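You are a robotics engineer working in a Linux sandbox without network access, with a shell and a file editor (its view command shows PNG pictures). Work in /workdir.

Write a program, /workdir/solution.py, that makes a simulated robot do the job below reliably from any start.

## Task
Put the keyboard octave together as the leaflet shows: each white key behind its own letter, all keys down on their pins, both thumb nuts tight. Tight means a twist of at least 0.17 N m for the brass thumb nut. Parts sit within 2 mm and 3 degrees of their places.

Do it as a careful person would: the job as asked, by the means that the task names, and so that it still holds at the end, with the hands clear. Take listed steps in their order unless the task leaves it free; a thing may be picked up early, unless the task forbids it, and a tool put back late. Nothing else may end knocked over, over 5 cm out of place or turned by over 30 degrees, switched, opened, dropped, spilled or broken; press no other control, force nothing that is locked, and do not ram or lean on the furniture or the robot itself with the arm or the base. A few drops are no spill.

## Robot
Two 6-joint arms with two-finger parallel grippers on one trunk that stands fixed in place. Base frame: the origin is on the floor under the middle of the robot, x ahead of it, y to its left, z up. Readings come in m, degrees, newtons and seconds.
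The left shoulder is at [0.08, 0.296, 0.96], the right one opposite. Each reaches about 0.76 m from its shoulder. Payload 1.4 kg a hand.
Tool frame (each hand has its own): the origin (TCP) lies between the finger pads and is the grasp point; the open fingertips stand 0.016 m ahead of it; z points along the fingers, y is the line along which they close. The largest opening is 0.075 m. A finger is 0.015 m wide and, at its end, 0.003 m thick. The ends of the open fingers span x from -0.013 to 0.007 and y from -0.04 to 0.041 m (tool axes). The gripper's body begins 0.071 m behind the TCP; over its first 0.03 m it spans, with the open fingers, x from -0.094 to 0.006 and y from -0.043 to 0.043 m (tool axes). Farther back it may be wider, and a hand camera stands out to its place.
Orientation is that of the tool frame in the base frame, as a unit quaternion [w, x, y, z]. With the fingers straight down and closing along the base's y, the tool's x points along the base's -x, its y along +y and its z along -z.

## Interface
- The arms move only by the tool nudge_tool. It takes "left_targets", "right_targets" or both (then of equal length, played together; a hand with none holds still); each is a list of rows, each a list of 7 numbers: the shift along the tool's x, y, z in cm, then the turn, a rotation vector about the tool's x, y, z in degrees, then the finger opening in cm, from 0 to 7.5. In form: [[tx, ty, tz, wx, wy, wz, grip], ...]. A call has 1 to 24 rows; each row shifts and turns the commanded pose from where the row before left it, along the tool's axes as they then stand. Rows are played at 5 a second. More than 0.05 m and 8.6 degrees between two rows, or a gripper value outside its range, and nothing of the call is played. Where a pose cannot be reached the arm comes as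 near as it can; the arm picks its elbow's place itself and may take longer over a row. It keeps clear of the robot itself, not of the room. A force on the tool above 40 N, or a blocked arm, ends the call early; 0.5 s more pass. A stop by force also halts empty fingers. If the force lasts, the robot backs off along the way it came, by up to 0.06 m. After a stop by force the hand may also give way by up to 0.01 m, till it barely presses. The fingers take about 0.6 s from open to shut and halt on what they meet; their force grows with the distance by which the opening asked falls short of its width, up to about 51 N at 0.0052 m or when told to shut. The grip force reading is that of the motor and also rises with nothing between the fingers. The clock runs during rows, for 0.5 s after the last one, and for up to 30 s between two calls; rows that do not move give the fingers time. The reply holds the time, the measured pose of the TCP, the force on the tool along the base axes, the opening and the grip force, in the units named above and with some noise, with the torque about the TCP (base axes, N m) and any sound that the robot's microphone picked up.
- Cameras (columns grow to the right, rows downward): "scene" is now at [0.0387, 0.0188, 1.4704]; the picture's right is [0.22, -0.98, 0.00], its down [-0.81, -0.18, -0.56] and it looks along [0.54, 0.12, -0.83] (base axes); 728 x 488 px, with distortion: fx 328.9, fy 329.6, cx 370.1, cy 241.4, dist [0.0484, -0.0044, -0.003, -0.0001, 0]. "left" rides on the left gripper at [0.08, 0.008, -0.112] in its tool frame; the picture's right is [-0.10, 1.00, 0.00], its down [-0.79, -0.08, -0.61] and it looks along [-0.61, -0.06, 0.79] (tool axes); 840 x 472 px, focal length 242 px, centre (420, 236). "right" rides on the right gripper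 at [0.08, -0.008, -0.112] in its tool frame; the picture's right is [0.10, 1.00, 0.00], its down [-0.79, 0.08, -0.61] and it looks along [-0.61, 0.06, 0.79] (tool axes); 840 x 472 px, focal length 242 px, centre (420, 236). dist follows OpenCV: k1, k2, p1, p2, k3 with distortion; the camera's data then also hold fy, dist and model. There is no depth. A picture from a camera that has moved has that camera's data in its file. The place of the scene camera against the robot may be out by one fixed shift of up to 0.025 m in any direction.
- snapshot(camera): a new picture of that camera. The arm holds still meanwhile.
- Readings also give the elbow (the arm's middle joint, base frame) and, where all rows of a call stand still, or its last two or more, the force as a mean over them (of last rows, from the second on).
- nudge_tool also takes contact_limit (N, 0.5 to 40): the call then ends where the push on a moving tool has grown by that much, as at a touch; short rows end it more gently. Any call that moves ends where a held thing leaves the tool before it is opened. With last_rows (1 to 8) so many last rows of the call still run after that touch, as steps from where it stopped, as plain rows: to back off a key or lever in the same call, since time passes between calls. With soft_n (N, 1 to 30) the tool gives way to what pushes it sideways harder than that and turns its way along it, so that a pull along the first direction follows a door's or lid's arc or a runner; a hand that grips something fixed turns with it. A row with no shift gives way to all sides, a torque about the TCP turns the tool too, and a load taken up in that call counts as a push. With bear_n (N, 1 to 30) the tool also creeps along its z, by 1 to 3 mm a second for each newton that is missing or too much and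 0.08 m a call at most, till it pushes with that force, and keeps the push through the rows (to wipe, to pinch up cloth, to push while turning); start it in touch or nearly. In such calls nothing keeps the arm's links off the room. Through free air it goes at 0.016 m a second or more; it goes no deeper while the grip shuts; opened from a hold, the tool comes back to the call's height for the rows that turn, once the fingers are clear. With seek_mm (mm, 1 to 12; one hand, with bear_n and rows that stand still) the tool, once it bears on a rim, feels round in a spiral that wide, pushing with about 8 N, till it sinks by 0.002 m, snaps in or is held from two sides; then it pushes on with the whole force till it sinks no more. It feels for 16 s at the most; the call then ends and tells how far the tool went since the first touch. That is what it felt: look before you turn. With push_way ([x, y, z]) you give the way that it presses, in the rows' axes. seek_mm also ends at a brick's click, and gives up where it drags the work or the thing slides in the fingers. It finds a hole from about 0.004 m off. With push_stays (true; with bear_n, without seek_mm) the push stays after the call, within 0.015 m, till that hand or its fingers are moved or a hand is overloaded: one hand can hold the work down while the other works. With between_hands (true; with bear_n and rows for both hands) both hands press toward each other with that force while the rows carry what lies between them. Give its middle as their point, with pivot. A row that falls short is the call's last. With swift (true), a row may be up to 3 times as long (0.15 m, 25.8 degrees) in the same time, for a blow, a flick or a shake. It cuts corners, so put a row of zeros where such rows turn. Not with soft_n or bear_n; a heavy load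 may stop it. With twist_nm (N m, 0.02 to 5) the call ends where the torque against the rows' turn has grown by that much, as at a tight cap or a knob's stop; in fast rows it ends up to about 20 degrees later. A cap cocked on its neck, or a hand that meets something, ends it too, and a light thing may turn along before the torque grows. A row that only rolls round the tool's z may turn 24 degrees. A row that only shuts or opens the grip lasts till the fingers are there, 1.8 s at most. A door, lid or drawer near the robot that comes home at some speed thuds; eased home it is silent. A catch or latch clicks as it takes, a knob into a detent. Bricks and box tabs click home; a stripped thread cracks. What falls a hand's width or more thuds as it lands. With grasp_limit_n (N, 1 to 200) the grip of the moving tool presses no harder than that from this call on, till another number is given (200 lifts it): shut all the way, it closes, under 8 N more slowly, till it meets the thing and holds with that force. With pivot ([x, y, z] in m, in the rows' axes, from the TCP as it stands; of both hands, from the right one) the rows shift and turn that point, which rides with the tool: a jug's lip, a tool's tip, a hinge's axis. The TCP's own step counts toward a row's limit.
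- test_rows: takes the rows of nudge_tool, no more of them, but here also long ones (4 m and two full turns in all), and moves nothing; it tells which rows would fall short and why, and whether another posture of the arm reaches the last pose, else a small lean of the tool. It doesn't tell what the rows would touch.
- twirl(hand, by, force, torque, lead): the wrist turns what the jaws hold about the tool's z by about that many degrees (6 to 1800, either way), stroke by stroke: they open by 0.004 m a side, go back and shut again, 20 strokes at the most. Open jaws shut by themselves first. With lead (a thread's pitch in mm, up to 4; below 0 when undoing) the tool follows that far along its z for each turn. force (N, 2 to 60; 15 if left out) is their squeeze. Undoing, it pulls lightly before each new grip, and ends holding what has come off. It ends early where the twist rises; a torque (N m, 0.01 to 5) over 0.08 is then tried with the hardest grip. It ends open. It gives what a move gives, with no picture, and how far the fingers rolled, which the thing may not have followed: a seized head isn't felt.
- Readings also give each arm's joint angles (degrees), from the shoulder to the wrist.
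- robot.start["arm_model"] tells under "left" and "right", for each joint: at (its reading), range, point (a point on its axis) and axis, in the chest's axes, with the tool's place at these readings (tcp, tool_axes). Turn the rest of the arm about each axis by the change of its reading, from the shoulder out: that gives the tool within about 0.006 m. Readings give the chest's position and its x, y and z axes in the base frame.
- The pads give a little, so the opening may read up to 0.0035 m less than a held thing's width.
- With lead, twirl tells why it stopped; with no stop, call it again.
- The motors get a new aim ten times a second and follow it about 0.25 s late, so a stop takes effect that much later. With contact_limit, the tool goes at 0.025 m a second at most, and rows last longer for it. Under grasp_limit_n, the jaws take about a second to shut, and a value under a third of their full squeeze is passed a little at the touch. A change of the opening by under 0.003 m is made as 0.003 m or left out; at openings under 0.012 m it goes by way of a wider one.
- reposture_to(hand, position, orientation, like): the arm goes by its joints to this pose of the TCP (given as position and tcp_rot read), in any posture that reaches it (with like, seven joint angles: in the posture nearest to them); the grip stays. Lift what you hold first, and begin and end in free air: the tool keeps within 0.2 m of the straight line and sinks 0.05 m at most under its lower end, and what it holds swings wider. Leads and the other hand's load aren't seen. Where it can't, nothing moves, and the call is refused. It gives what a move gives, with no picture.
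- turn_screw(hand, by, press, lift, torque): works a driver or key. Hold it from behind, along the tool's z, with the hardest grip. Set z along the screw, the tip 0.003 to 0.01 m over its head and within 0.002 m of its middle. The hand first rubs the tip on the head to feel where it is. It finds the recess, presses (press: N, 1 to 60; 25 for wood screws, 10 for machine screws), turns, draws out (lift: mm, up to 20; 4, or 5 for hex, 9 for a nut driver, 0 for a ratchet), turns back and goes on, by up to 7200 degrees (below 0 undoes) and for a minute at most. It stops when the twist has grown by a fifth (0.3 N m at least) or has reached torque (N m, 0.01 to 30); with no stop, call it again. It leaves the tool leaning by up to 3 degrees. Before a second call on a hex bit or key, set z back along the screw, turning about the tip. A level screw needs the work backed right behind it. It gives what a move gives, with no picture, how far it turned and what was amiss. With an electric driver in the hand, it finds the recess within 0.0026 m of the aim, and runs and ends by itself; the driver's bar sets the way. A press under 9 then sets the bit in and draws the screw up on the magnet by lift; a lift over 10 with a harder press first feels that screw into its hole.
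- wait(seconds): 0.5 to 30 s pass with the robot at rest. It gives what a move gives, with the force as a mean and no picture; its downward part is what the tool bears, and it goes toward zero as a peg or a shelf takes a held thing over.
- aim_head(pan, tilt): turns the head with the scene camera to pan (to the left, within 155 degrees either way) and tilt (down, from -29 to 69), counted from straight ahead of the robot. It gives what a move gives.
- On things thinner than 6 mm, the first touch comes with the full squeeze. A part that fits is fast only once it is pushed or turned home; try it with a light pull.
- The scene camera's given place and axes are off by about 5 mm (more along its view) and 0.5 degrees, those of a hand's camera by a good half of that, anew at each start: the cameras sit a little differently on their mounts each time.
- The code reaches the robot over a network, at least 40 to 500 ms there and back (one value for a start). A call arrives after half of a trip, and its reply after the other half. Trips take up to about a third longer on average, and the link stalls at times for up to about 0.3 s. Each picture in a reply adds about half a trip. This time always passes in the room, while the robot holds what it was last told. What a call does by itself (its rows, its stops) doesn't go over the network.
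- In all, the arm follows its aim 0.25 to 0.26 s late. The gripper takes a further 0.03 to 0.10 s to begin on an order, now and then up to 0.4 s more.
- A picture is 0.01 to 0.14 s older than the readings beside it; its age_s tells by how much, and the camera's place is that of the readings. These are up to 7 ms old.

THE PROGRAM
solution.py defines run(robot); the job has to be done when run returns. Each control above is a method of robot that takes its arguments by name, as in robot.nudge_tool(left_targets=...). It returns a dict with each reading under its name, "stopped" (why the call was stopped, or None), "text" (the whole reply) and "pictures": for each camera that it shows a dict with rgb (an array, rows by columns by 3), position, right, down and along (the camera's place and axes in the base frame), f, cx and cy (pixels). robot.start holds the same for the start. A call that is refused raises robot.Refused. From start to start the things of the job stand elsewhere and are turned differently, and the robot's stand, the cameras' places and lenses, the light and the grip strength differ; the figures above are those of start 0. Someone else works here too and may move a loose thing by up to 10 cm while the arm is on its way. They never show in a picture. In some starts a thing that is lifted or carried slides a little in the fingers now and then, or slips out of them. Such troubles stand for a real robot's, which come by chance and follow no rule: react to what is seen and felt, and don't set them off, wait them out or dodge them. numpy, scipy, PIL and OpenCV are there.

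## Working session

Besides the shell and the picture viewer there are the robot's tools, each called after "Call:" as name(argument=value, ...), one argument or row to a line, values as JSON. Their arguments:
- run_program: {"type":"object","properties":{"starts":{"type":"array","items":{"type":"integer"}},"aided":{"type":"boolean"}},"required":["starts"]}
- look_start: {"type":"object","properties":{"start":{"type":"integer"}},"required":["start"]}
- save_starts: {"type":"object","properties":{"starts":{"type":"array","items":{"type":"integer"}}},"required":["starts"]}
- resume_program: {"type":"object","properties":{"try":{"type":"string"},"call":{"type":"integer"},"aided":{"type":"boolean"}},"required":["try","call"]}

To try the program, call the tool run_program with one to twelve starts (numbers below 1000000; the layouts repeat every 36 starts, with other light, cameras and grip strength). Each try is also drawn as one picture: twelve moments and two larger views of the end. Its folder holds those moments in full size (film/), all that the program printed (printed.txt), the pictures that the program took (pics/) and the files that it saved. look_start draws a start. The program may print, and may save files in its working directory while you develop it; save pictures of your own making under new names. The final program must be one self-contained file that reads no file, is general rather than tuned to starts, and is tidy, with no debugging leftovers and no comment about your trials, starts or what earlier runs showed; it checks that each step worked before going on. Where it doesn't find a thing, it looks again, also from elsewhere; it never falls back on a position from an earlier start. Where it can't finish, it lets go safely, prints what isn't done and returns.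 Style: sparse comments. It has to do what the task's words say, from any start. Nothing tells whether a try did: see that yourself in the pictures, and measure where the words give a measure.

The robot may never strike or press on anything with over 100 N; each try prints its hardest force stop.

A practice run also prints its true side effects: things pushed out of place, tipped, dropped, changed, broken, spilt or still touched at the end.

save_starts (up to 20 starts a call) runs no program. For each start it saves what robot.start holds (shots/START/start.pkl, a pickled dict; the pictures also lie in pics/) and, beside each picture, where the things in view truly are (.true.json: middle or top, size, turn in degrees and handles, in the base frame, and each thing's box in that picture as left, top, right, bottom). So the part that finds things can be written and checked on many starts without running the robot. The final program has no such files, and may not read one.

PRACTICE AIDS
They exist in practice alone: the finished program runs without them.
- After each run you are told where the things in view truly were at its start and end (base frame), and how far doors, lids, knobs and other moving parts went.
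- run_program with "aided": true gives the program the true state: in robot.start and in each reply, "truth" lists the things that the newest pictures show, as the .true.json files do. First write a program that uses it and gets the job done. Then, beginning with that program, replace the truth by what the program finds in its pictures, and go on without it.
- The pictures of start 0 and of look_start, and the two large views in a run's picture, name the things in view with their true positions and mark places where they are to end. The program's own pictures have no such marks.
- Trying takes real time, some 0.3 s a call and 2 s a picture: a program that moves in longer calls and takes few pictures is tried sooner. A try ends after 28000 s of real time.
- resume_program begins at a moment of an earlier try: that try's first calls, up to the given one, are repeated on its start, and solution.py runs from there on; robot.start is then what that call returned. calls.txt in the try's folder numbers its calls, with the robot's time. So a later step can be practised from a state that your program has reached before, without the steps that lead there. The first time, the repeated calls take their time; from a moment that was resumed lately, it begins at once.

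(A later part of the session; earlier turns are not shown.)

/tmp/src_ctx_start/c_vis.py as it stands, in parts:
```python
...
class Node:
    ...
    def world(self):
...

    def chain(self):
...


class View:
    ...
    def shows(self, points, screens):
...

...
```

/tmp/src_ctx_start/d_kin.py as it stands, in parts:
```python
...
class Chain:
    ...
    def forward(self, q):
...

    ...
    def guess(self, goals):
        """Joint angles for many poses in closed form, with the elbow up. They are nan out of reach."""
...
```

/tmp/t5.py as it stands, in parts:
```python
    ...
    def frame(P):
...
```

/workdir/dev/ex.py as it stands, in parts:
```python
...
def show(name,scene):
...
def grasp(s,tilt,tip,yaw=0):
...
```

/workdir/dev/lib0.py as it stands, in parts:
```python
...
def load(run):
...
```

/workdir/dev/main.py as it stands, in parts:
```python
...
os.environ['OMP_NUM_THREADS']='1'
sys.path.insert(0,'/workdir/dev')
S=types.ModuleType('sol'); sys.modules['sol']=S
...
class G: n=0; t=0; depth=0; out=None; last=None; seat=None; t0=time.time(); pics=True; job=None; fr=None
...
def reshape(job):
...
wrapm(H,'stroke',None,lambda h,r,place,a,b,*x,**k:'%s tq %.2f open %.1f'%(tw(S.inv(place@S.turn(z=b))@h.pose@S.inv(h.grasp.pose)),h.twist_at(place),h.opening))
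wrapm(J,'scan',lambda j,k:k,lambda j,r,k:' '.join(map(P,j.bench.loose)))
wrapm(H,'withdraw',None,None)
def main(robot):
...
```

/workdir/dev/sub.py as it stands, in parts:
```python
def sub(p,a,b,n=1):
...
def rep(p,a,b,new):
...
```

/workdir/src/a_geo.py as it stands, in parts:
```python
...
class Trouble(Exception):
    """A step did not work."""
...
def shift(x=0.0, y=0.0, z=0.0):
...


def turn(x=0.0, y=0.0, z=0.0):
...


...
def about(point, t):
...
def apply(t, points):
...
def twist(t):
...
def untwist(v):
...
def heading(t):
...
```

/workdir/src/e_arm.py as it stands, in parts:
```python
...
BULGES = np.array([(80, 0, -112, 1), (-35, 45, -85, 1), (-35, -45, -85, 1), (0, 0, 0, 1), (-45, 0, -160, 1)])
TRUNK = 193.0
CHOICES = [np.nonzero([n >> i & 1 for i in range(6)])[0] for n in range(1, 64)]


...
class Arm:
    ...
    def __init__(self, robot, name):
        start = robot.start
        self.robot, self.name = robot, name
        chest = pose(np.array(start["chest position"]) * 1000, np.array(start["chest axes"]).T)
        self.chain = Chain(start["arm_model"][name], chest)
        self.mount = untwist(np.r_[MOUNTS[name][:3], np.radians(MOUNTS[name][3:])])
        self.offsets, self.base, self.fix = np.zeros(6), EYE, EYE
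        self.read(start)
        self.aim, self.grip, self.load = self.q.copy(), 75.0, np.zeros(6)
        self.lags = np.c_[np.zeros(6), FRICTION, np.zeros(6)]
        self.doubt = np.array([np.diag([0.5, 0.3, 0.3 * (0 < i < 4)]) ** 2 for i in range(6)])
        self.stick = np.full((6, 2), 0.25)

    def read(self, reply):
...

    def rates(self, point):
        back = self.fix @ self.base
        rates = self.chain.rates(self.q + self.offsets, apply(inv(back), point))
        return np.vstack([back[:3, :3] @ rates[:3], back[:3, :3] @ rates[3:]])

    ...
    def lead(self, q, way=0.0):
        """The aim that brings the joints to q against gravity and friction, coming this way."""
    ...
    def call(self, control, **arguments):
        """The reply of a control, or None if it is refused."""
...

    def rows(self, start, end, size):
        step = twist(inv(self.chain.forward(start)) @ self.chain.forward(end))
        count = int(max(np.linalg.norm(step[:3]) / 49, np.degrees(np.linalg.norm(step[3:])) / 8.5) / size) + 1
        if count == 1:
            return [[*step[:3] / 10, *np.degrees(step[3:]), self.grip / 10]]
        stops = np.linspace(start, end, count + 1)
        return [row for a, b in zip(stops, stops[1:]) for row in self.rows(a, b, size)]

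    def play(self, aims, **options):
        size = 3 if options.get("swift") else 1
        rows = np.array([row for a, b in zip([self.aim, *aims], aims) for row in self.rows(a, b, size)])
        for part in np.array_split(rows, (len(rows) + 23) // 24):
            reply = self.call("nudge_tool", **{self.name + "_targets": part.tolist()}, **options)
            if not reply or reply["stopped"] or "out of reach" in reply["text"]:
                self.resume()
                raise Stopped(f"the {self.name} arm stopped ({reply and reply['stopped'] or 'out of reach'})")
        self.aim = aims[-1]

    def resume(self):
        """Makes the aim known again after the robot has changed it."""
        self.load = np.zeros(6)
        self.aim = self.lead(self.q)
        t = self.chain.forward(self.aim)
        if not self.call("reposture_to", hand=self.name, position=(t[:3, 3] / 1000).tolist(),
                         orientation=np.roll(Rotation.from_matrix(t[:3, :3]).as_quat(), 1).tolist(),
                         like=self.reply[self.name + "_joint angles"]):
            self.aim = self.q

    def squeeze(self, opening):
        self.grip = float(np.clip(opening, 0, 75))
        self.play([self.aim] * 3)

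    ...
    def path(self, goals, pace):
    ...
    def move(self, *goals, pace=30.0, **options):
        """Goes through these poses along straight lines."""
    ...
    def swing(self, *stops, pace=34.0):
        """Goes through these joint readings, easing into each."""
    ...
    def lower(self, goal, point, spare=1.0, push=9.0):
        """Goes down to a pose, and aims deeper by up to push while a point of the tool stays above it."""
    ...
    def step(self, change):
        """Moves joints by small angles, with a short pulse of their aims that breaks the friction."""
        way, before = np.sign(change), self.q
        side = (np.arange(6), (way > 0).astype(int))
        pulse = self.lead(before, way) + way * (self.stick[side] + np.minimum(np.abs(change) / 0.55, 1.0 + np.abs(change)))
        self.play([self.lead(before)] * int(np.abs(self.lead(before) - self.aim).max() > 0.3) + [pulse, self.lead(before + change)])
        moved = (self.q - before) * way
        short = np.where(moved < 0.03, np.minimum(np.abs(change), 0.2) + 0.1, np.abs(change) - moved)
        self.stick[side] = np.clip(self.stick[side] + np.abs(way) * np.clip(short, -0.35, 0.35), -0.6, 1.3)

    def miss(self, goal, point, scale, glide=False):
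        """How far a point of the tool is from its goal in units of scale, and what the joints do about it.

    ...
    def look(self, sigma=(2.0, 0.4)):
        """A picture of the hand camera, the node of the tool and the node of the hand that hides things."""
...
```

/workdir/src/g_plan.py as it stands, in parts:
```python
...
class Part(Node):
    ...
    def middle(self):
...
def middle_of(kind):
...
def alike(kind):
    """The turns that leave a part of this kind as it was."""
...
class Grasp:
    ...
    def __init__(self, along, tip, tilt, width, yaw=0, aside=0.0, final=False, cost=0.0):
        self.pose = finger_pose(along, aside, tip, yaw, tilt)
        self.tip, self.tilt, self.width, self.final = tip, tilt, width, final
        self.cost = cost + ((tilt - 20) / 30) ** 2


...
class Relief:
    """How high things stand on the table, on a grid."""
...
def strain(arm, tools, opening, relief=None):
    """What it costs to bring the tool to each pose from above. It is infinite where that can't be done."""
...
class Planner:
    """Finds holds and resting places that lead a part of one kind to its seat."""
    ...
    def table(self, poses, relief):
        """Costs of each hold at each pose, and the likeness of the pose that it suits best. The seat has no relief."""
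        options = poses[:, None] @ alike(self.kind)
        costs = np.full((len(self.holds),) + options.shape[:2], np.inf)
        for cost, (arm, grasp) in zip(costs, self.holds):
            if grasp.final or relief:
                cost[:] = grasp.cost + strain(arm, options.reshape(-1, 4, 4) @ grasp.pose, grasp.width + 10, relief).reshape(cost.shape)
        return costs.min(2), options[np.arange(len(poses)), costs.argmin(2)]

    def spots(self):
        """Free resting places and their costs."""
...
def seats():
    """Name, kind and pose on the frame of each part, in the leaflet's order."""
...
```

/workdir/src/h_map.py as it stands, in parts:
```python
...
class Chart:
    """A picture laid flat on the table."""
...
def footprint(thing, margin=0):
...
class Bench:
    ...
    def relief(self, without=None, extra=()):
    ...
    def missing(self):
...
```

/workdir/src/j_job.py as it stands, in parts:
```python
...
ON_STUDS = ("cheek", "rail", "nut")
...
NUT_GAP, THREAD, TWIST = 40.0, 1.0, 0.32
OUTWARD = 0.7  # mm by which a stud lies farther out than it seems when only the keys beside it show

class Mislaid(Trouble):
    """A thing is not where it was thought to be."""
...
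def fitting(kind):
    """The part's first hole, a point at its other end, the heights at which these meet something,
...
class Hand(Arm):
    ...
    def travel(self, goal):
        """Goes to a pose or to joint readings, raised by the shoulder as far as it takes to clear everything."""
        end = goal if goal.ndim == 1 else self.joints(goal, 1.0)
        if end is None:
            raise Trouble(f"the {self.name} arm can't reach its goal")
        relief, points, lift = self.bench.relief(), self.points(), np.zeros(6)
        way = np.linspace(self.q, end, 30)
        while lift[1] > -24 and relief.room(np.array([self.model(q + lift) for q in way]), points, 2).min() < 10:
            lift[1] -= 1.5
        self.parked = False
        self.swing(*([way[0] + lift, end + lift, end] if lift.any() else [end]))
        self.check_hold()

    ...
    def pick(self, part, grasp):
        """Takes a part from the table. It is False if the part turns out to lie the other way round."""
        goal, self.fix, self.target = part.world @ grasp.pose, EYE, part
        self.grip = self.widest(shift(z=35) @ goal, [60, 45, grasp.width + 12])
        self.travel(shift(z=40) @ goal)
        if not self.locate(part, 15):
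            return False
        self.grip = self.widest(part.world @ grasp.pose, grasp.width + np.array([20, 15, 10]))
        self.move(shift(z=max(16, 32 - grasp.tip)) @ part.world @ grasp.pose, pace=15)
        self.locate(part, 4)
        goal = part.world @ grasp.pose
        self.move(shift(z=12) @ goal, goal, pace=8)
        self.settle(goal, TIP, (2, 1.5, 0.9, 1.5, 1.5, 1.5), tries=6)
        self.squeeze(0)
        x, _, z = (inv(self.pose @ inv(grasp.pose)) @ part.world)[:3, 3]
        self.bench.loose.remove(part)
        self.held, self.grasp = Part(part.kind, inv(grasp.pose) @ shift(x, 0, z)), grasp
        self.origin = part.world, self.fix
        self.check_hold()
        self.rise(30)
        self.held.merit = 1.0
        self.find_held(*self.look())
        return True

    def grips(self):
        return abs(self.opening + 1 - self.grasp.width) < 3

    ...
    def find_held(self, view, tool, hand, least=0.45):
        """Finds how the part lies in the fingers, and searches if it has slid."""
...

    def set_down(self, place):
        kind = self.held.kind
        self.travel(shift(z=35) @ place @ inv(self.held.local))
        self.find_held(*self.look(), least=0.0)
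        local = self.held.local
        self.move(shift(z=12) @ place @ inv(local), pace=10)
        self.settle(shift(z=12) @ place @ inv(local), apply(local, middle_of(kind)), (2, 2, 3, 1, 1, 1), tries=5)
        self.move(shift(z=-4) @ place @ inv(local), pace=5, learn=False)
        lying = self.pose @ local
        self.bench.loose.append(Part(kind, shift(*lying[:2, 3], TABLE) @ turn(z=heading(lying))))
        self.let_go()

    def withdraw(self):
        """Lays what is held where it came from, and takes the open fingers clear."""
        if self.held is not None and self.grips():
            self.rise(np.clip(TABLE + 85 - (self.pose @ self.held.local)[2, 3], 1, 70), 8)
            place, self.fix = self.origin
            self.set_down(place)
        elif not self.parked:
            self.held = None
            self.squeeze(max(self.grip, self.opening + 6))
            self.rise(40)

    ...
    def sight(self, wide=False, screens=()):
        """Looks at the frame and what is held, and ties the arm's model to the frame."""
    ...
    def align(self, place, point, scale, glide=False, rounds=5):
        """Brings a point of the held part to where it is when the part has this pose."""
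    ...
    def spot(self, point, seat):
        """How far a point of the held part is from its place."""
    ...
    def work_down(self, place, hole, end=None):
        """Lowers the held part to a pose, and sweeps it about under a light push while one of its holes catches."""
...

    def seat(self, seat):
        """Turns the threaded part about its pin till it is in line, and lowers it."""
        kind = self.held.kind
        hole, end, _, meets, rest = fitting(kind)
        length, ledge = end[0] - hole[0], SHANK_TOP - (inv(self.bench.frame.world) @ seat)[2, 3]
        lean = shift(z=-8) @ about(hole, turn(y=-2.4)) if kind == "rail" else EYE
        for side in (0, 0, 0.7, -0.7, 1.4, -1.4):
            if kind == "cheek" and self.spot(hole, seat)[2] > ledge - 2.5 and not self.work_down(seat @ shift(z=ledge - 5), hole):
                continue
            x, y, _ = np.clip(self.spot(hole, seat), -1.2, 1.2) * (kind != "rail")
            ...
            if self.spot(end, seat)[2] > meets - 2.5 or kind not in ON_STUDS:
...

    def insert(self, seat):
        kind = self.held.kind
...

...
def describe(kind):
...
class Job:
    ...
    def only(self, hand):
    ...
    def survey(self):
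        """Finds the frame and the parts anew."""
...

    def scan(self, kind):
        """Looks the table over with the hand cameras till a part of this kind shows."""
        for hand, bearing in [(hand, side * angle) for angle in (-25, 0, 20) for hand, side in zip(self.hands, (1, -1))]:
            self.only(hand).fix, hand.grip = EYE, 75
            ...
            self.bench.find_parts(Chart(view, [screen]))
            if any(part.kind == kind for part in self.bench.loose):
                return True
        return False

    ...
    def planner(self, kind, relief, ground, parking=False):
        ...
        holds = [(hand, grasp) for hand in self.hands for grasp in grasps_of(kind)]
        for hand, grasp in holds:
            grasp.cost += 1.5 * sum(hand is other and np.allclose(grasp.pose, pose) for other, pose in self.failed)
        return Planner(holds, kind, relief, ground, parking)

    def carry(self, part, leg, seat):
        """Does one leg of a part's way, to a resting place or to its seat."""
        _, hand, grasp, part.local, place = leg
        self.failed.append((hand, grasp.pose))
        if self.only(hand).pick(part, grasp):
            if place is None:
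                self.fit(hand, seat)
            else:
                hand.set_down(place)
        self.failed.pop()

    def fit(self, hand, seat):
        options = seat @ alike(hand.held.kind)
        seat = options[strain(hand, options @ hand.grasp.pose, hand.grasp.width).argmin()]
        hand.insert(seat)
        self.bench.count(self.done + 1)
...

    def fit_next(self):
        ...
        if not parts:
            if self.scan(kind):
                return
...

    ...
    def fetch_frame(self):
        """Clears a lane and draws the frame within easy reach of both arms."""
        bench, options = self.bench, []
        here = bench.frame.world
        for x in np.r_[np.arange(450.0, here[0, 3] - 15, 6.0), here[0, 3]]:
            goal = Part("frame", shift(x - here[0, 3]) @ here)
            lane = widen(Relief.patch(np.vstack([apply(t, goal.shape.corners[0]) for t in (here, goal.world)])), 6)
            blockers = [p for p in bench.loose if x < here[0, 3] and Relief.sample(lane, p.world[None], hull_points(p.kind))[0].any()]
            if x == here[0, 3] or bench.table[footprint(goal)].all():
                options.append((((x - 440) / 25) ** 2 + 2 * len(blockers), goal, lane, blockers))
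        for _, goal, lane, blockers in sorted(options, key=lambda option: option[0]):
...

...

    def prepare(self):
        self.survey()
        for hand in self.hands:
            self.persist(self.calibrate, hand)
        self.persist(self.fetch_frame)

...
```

```bash
cd /workdir; awk '$1>=919 && $1<=965' runs/030_start8/trace.txt | cut -c1-140; awk '$1>=1090 && $1<=1165' runs/030_start8/trace.txt | cut -c1-140 | head -30;  awk '$1>=786 && $1<=880' runs/030_start4/trace.txt | cut -c1-140
```

```text
 919 1514   sight=  fr 0.90
 919 1514  inspect= [ 0.03  0.01  0.01 -0.02  0.08  0.03] 0.98
 919 1514  checkpoint 919 4
 919 1514  carry cheek(590,-46,8)0.34 right cost 1.9 tilt 42 at [-27.   0.  13.] -> None
 924 1529    locate= 0.77/111 fix [-0.51 -2.78 -1.92] yaw 8.5
 926 1532    locate= 0.92/138 fix [ 0.98 -3.59 -2.15] yaw 8.8
 932 1541   pick= open 25.8 score 0.84 in hand [ 0.79 -0.21  0.87  0.03 -0.63  0.26]
 932 1541   thread cheek
 934 1546    sight= [-17.07   2.36  65.56  -0.35   0.67   0.42] fr 0.86 held 0.94 [ 0.44 -0.61  0.16]
 943 1558    sight= [ 2.12 -0.01 48.19 -0.3   0.09 -0.31] fr 0.87 held 0.97 [ 0.3  -0.57  0.19]
 951 1568    sight= [ 0.84 -0.63 50.06 -0.45  0.2  -0.34] fr 0.88 held 0.97 [ 0.22 -0.49  0.17]
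 955 1572    sight= [-0.2   1.8  49.92 -0.09  0.59  0.2 ] fr 0.90 held 0.97 [ 0.34 -0.58  0.17]
 959 1577    sight= [ 1.01  0.39 50.7  -0.39  0.26 -0.13] fr 0.89 held 0.97 [ 0.29 -0.54  0.16]
 961 1582    dip= True [-0.79 -1.02 41.23 -0.9   0.93 -0.16]
 961 1582    work_down 42.3
 963 1584     sight= [ 0.24  0.45 38.89 -0.24  0.16 -0.02] fr 0.86 held 0.97 [ 0.32 -0.48  0.09]
 963 1584    work_down= True
 963 1584   seat 
 963 1584    work_down 29.3
 965 1588     sight= [ 0.55  0.95 34.22  0.09 -0.18 -0.07] fr 0.87 held 0.93 [ 0.13 -0.39  0.04]
1090 1876   pick= open 16.8 score 0.98 in hand [ 0.48  0.13  1.07 -0.05 -0.12  0.2 ]
1090 1876   thread rail
1092 1880    sight= [ 3.17 -2.77 44.77 -0.28 -2.94 -0.32] fr 0.92 held 0.94 [ 0.41  1.4  -0.24]
1097 1888    sight= [-2.4  -0.46 31.17  0.91 -2.57  0.05] fr 0.90 held 0.98 [ 0.59  1.75 -0.49]
1108 1903    sight= [-0.49 -1.02 31.4   1.9  -3.2  -0.16] fr 0.90 held 0.99 [ 0.56  2.03 -0.47]
1119 1917    sight= [ 0.44 -0.51 34.23  2.83 -3.62 -0.04] fr 0.91 held 0.98 [ 0.42  2.31 -0.47]
1131 1934    sight= [-0.41  0.3  33.25  1.99 -2.98 -0.08] fr 0.89 held 0.99 [ 0.44  2.49 -0.49]
1142 1948    sight= [-0.37 -1.49 29.67  2.88 -3.28  0.03] fr 0.89 held 1.00 [ 0.5   2.69 -0.55]
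1143 1951    dip= True [-0.58 -2.68 25.15  2.79 -3.24 -0.01]
1143 1951    work_down 26.0
1145 1954     sight= [ 0.79 -0.45 31.22  0.7  -2.93 -0.24] fr 0.92 held 1.00 [ 0.46  2.53 -0.45]
1147 1959     sight= [ 0.38 -2.19 22.75  0.19 -2.72 -0.56] fr 0.92 held 0.97 [ 0.56  2.49 -0.42]
1147 1959    work_down= True
1147 1959   seat 
1154 1968    sight= [-0.8  -1.09 19.85  0.55 -2.36  0.03] fr 0.91 held 0.95 [ 0.53  2.52 -0.49]
1157 1972    sight= [-0.46 -0.12 25.2   0.61 -2.32  0.01] fr 0.90 held 0.98 [ 0.52  2.47 -0.4 ]
1157 1972    work_down 19.9
1159 1975     sight= [-0.05 -1.13 21.27  0.3   0.05  0.01] fr 0.92 held 0.94 [ 0.42  2.45 -0.25]
1159 1975    work_down= True
1159 1975    work_down 6.4
1161 1979     sight= [-0.01 -1.06  8.59  0.29 -0.03 -0.03] fr 0.91 held 0.93 [ 0.35  2.66 -0.31]
1161 1979    work_down= True
1163 1984    lower= True [ 0.68 -0.19  2.63  0.54 -0.09 -0.08]
1164 1984    sight= [ 0.17  0.48  2.54  0.62 -0.3   0.01] fr 0.90 held 1.00 [ 0.26  3.04 -0.53]
 786 1306   pick= open 26.0 score 0.99 in hand [-1.85 -0.17  1.11  0.07  1.32 -0.42]
 786 1306   thread cheek
 788 1310    sight= [-1.13  0.82 63.34 -0.2   0.34  0.13] fr 0.94 held 1.00 [-2.62  1.27  1.68]
 800 1326    sight= [ 0.96  0.24 48.41 -0.72 -0.35 -0.27] fr 0.96 held 0.99 [-1.66  0.88  1.23]
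 804 1331    sight= [ 0.38  0.19 50.4  -0.82 -0.32 -0.08] fr 0.94 held 0.98 [-1.62  0.88  1.2 ]
 807 1337    dip= True [-0.95  0.19 41.91 -1.28  0.24 -0.02]
 807 1337    work_down 42.3
 809 1340     sight= [-3.05  1.05 38.51 -0.82  1.2   0.38] fr 0.95 held 0.92 [-3.57  1.76  2.09]
 809 1340    work_down= True
 809 1340   seat 
 809 1340    work_down 29.3
 811 1343     sight= [-0.12  1.   34.12 -0.56 -0.42  0.14] fr 0.92 held 0.98 [-1.96  1.03  1.34]
 813 1348     sight= [ 0.19  1.25 33.96 -0.09 -0.58  0.16] fr 0.92 held 0.98 [-1.77  1.    1.23]
 815 1353     sight= [ 0.39  1.59 33.63 -0.09 -0.4  -0.28] fr 0.89 held 0.97 [-1.7   0.97  1.19]
 817 1359     sight= [-0.91  0.97 29.57 -0.58  0.14  0.31] fr 0.94 held 0.98 [-1.67  0.98  1.16]
 817 1359    work_down= True
 822 1365    sight= [-0.56  0.92 22.24 -0.46 -0.27  0.43] fr 0.95 held 0.96 [-1.76  1.04  1.2 ]
 822 1365    work_down 12.5
 824 1368     sight= [-1.17  0.77 14.83 -0.5   0.01  0.47] fr 0.92 held 0.96 [-1.95  0.99  1.33]
 824 1368    work_down= True
 830 1381    lower= False [-0.85  0.81  9.42 -0.49 -0.04  0.46]
 831 1381    sight= [-1.12  0.76  9.66 -0.54 -0.06  0.49] fr 0.94 held 0.99 [-1.99  1.19  1.28]
 834 1387  carry= None real 1996
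 836 1389   sight=  fr 0.93
 836 1389  inspect= [-0.05 -0.03  0.02  0.03  0.02  0.02] 0.99
 836 1389  checkpoint 836 3
 836 1389  carry rail(284,98,103)0.35 left cost 0.7 tilt 20 at [-55.   0.   4.] -> None
 841 1406    locate= 0.99/164 fix [ 1.34 -1.47 -1.32] yaw -76.3
 843 1408    locate= 0.97/212 fix [ 1.2  -1.71 -0.76] yaw -76.1
 850 1419   pick= open 16.7 score 0.99 in hand [ 0.12  0.01  0.72 -0.01 -0.45  0.15]
 850 1419   thread rail
 852 1424    sight= [-0.94  0.77 48.01 -0.16 -3.38  0.13] fr 0.94 held 0.96 [-0.22  2.99 -1.35]
 857 1432    sight= [ 1.19  0.82 35.23 -0.03 -3.31 -0.25] fr 0.92 held 0.99 [-0.41  2.55 -1.01]
 860 1435    sight= [-0.57  1.41 33.72  0.07 -2.44  0.09] fr 0.93 held 0.96 [-0.22  2.28 -0.98]
 864 1439    sight= [ 0.62  0.85 34.05 -0.05 -2.65 -0.04] fr 0.92 held 1.00 [-0.54  2.09 -0.7 ]
 867 1446    dip= True [-0.03 -1.28 27.09 -0.9  -2.39  0.01]
 867 1446    work_down 26.0
 869 1448     sight= [-0.37  0.08 22.98 -0.31 -2.79  0.1 ] fr 0.94 held 0.99 [-0.19  1.91 -0.82]
 869 1448    work_down= True
 869 1448   seat 
 873 1452    sight= [ 0.    0.09 24.1  -0.15 -2.87 -0.18] fr 0.94 held 0.96 [-0.18  1.78 -0.74]
 873 1452    work_down 19.9
 875 1456     sight= [-0.47  0.34 21.61 -0.28 -0.39  0.17] fr 0.95 held 1.00 [-0.28  1.86 -0.72]
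 875 1456    work_down= True
 875 1456    work_down 6.4
 877 1460     sight= [-0.74  0.3  13.03  0.01 -0.51  0.04] fr 0.93 held 0.97 [-0.49  2.55 -0.92]
 879 1465     sight= [ 0.54  0.71 12.44 -0.01 -2.14  0.06] fr 0.94 held 0.93 [-0.51  4.86 -2.7 ]
```

```bash
cd /workdir; cat dev/sub.py; mkdir -p bak/c030 && cp src/*.py bak/c030/; cat > /tmp/ed.py <<'EOF'
import sys; sys.path.insert(0,'/workdir/dev')
from sub import *
sub('e_arm.py','''TRUNK = 193.0
''','''TRUNK = 193.0
ROW_UNITS = np.r_[np.full(3, 0.1), np.full(3, np.degrees(1))]
''')
sub('e_arm.py','''        self.aim, self.grip, self.load = self.q.copy(), 75.0, np.zeros(6)
''','''        self.aim, self.sent, self.grip, self.load = self.q, self.chain.forward(self.q), 75.0, np.zeros(6)
''')
rep('e_arm.py','    def rows(self, start, end, size):','    def play(self','''    def rows(self, start, end, size):
        """The rows from one aim to the next. The robot takes two decimals, so the rest is carried over."""
        goal = self.chain.forward(end)
        step = twist(inv(self.sent) @ goal) * ROW_UNITS * np.any(start != end)
        count = int(max(np.linalg.norm(step[:3]) / 4.9, np.linalg.norm(step[3:]) / 8.5) / size) + 1
        if count == 1:
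            self.sent = self.sent @ untwist(step.round(2) / ROW_UNITS)
            return [[*step.round(2), self.grip / 10]]
        stops = np.linspace(start, end, count + 1)
        return [row for a, b in zip(stops, stops[1:]) for row in self.rows(a, b, size)]

''')
rep('e_arm.py','    def resume(self):','    def squeeze(self','''    def resume(self):
        """Makes the aim known, at the start and after the robot has changed it."""
        self.load = np.zeros(6)
        self.aim = self.lead(self.q)
        t = self.chain.forward(self.aim)
        if not self.call("reposture_to", hand=self.name, position=(t[:3, 3] / 1000).tolist(),
                         orientation=np.roll(Rotation.from_matrix(t[:3, :3]).as_quat(), 1).tolist(),
                         like=self.reply[self.name + "_joint angles"]):
            self.aim = self.q
        self.sent = self.chain.forward(self.aim)

''')
sub('e_arm.py','''        self.stick[side] = np.clip(self.stick[side] + np.abs(way) * np.clip(short, -0.35, 0.35), -0.6, 1.3)
''','''        self.stick[side] = np.clip(self.stick[side] + np.abs(way) * np.clip(short, -0.35, 0.35), -0.6, 1.3)
        stray = (self.q - before) * (moved <= 0)
        self.load = np.clip(self.load - np.clip(stray, -0.8, 0.8) * (np.abs(stray) > 0.45), -3, 3)
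''')
sub('j_job.py','''        self.parked = False
        self.swing(*([way[0] + lift''','''        self.parked, self.load = False, np.zeros(6)
        self.swing(*([way[0] + lift''')
sub('j_job.py','''    def prepare(self):
        self.survey()
''','''    def prepare(self):
        for hand in self.hands:
            hand.resume()
        self.survey()
''')
# planner
sub('g_plan.py','''        self.cost = cost + ((tilt - 20) / 30) ** 2
''','''        self.cost, self.seating = cost + ((tilt - 20) / 30) ** 2, 0.0
''')
sub('e_arm.py','''    def rates(self, point):''','''    def stretch(self, goals):
        """What it costs that the elbow is nearly straight at these poses, where small steps come out badly."""
        elbow = self.chain.guess(inv(self.fix @ self.base) @ goals)[:, 2] - self.offsets[2]
        return (np.maximum(60 - np.nan_to_num(elbow), 0) / 10) ** 2

    def rates(self, point):''')
rep('g_plan.py','''        for cost, (arm, grasp) in zip(costs, self.holds):''','''        return costs.min(2)''','''        for cost, (arm, grasp) in zip(costs, self.holds):
            if grasp.final or relief:
                tools = options.reshape(-1, 4, 4) @ grasp.pose
                seating = 0.0 if relief else grasp.seating + arm.stretch(tools)
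                cost[:] = (grasp.cost + seating + strain(arm, tools, grasp.width + 10, relief)).reshape(cost.shape)
''')
rep('j_job.py','''        for hand, grasp in holds:
            grasp.cost +=''','''    def fit(self, hand, seat):''','''        for hand, grasp in holds:
            stages = [stage for other, tried, stage in self.failed if hand is other and np.allclose(grasp.pose, tried)]
            grasp.cost, grasp.seating = grasp.cost + 1.5 * stages.count("pick"), 2.0 * stages.count("seat")
        return Planner(holds, kind, relief, ground, parking)

    def carry(self, part, leg, seat):
        """Does one leg of a part's way, to a resting place or to its seat."""
        _, hand, grasp, part.local, place = leg
        self.failed.append([hand, grasp.pose, "pick"])
        if self.only(hand).pick(part, grasp):
            if place is None:
                self.failed[-1][2] = "seat"
                self.fit(hand, seat)
            else:
                hand.set_down(place)
        self.failed.pop()

''')
sub('j_job.py','''        seat = options[strain(hand, options @ hand.grasp.pose, hand.grasp.width).argmin()]
''','''        tools = options @ hand.grasp.pose
        seat = options[np.argmin(strain(hand, tools, hand.grasp.width) + hand.stretch(tools))]
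''')
# pick, set_down
sub('j_job.py','''        self.find_held(*self.look())
        return True
''','''        self.find_held(*self.look())
        if abs((grasp.pose @ self.held.local)[2, 3]) > 5.5:
            raise Mislaid(f"the {describe(part.kind)} sits badly in the fingers")
        return True
''')
sub('j_job.py','''    def set_down(self, place):
''','''    def set_down(self, place, anyhow=False):
''')
sub('j_job.py','''        lying = self.pose @ local
''','''        lying = self.pose @ local
        if apply(lying, middle_of(kind))[2] > TABLE + 7.5 and not anyhow:
            self.bench.ground = self.bench.ground & ~footprint(Part(kind, place))
            raise Mislaid(f"something lies where the {describe(kind)} was to go")
''')
sub('j_job.py','''            self.set_down(place)
        elif''','''            self.set_down(place, True)
        elif''')
sub('j_job.py','''        bench, options = self.bench, []
        here = bench.frame.world
''','''        bench, options = self.bench, []
        here = bench.frame.world
        if here[0, 3] > NEAREST + 15 and bench.missing():
            self.scan(bench.missing())
''')
sub('j_job.py','''np.arange(450.0, here''','''np.arange(NEAREST, here''')
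sub('j_job.py','''options.append((((x - 440) / 25) ** 2''','''options.append((((x + 10 - NEAREST) / 25) ** 2''')
sub('j_job.py','''OUTWARD = 0.7''','''NEAREST = 450.0  # x to which the frame is drawn
OUTWARD = 0.7''')
sub('j_job.py','''    def scan(self, kind):
        """Looks the table over with the hand cameras till a part of this kind shows."""
''','''    def scan(self, kinds):
        """Looks the table over with the hand cameras till parts of these kinds show."""
''')
sub('j_job.py','''            if any(part.kind == kind for part in self.bench.loose):
''','''            if all(kinds.count(kind) <= sum(part.kind == kind for part in self.bench.loose) for kind in kinds):
''')
sub('j_job.py','''            if self.scan(kind):''','''            if self.scan([kind]):''')
sub('j_job.py','''            self.scan(bench.missing())
''','''            self.scan([kind for _, kind, _ in bench.todo])
''')
rep('j_job.py','''    def seat(self, seat):''','''    def insert(self, seat):''','''    def pass_ledge(self, seat, hole, end=None):
        """Works the held part past the shoulders of its studs. If it stays caught, it is lifted and centred anew."""
        ledge = SHANK_TOP - (inv(self.bench.frame.world) @ seat)[2, 3]
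        if max(self.spot(point, seat)[2] for point in (hole, end or hole)) < ledge - 3.2:
            return True
        if self.work_down(seat @ shift(z=ledge - 6), hole, end):
            return True
        self.move(seat @ shift(z=ledge + 3) @ inv(self.held.local), pace=5, learn=False)
        self.sight()
        self.align(seat @ shift(z=ledge + 3), hole, (0.5, 0.5, 1.5, 1.0, 1.0, 0.5), rounds=2)
        return False

    def seat(self, seat):
        """Turns the threaded part about its pin till it is in line, and lowers it."""
        kind = self.held.kind
        hole, end, _, meets, rest = fitting(kind)
        length = end[0] - hole[0]
        lean = shift(z=-8) @ about(hole, turn(y=-2.4)) if kind == "rail" else EYE
        for side in (0, 0, 0.7, -0.7, 1.4, -1.4):
            if kind == "cheek" and not self.pass_ledge(seat, hole):
                continue
            x, y, _ = np.clip(self.spot(hole, seat), -1.2, 1.2) * (kind != "rail")
            lined = seat @ shift(x, y) @ about(hole, turn(z=np.degrees((side - y) / length)))
            if self.spot(end, seat)[2] > meets - 2.5 or kind not in ON_STUDS:
                self.align(lined @ shift(z=meets + 2.5) @ lean, hole, (1.6, 1.0, 1.5, 1.3, 1.0, np.degrees(0.5 / abs(length))), rounds=3)
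            if kind in ON_STUDS and self.spot(end, seat)[2] > meets - 4 and not self.work_down(lined @ shift(z=meets - 6), hole, end):
                continue
            if kind == "rail" and not self.pass_ledge(lined, hole, end):
                continue
            self.lower(lined @ shift(z=rest) @ inv(self.held.local), apply(self.held.local, hole))
            self.sight()
            if max(self.spot(hole, seat)[2], self.spot(end, seat)[2]) < {"cheek": 14.0, "F": 9.8}.get(kind, 7.5):
                return
        raise Trouble(f"the {describe(kind)} doesn't go down")

''')
EOF
python /tmp/ed.py; sed -i "s/wrapm(J,'scan',lambda j,k:k,/wrapm(J,'scan',lambda j,k:j.bench.missing(),/" dev/main.py; cat > dev/t_plan.py <<'EOF'
exec(open('/workdir/dev/main.py').read())
LY=pickle.load(open('/workdir/dev/layouts.pkl','rb')); G.out=open('/dev/null','w')
class R:
    def __init__(s,st): s.start=st
for s in map(int,sys.argv[1:]):
    st=pickle.load(open('/workdir/shots/%d/start.pkl'%s,'rb')); c,F,tp=LY[s]; job=S.Job(R(st)); b=job.bench
    b.frame=S.Part('frame',S.shift(min(0,S.NEAREST+5-F[0,3]))@F); b.loose=[S.Part(S.LETTERS[k] if k in range(7) else k,T) for k,T in tp if k!='frame']
    b.clutter=np.zeros(S.Relief.SIZE); loc=S.apply(S.inv(F),S.Chart.GRID); b.table=(loc[...,0]>-240)&(loc[...,0]<130)&(abs(loc[...,1])<440); b.ground=b.table
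    o='%d F(%d,%d,%d)'%(s,*F[:2,3],S.heading(F)); t0=time.time()
    for name,kind,seat in S.seats():
        ps=sorted([p for p in b.loose if p.kind==kind],key=lambda p:p.middle[0])
        if not ps: continue
        p=ps[0]
        pl=job.planner(kind,b.relief(p),b.ground); leg=pl.carry(p.world,b.frame.world@seat)
        if not leg: o+=' %s:NONE'%kind
        elif leg[4] is not None: o+=' %s:via%.0f'%(kind[:2],leg[0])
        else:
            t=b.frame.world@seat@S.alike(kind)@leg[2].pose; e=np.nanmax(leg[1].chain.guess(t)[:,2]); o+=' %s:%s%d/%d'%(kind[:2],leg[1].name[0],leg[2].tilt,e)
        b.loose.remove(p)
    print(o,flush=True)
EOF
nproc; time (for s in 1 2 7 8; do python dev/t_plan.py $s & done; wait)
```

```text
def sub(p,a,b,n=1):
    p='/workdir/src/'+p; s=open(p).read(); assert a in s,(p,a); open(p,'w').write(s.replace(a,b,n))
def rep(p,a,b,new):
    p='/workdir/src/'+p; s=open(p).read(); i=s.index(a); j=s.index(b,i+1) if b else len(s); open(p,'w').write(s[:i]+new+s[j:])
2
8 F(551,115,0) C:l20/96 D:l42/120 E:l20/89 F:l20/87 G:l28/94 A:l28/89 B:l20/71 bl:l42/121 bl:l20/89 bl:r42/56 bl:l28/90 bl:l28/85 ch:via5 ch:r36/77 rail:NONE nu:via5
1 F(600,69,0) C:l20/91 D:via6 E:l20/82 F:l20/79 G:l36/95 A:l36/90 B:l28/72 bl:l28/99 bl:r42/58 bl:r36/65 bl:r28/61 bl:r28/70 ch:via7 ch:via10 rail:NONE nu:r47/48
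2 F(501,-34,0) C:l20/71 D:l28/77 E:l28/69 F:l28/64 G:l36/67 A:via5 B:l42/54 bl:l28/79 bl:r20/58 bl:r20/70 bl:r20/76 bl:via6 ch:r36/62 cheek:NONE ra:l36/56 nu:r36/63
7 F(450,19,0) C:l20/85 D:l28/91 E:l20/73 F:l20/69 G:l20/61 A:l28/66 B:l28/56 bl:via5 bl:via5 bl:l20/63 bl:r20/64 bl:r20/71 ch:r42/49 ch:via8 ra:l28/61 nu:r42/60
real	0m10.016s
user	0m19.145s
sys	0m0.497s
```

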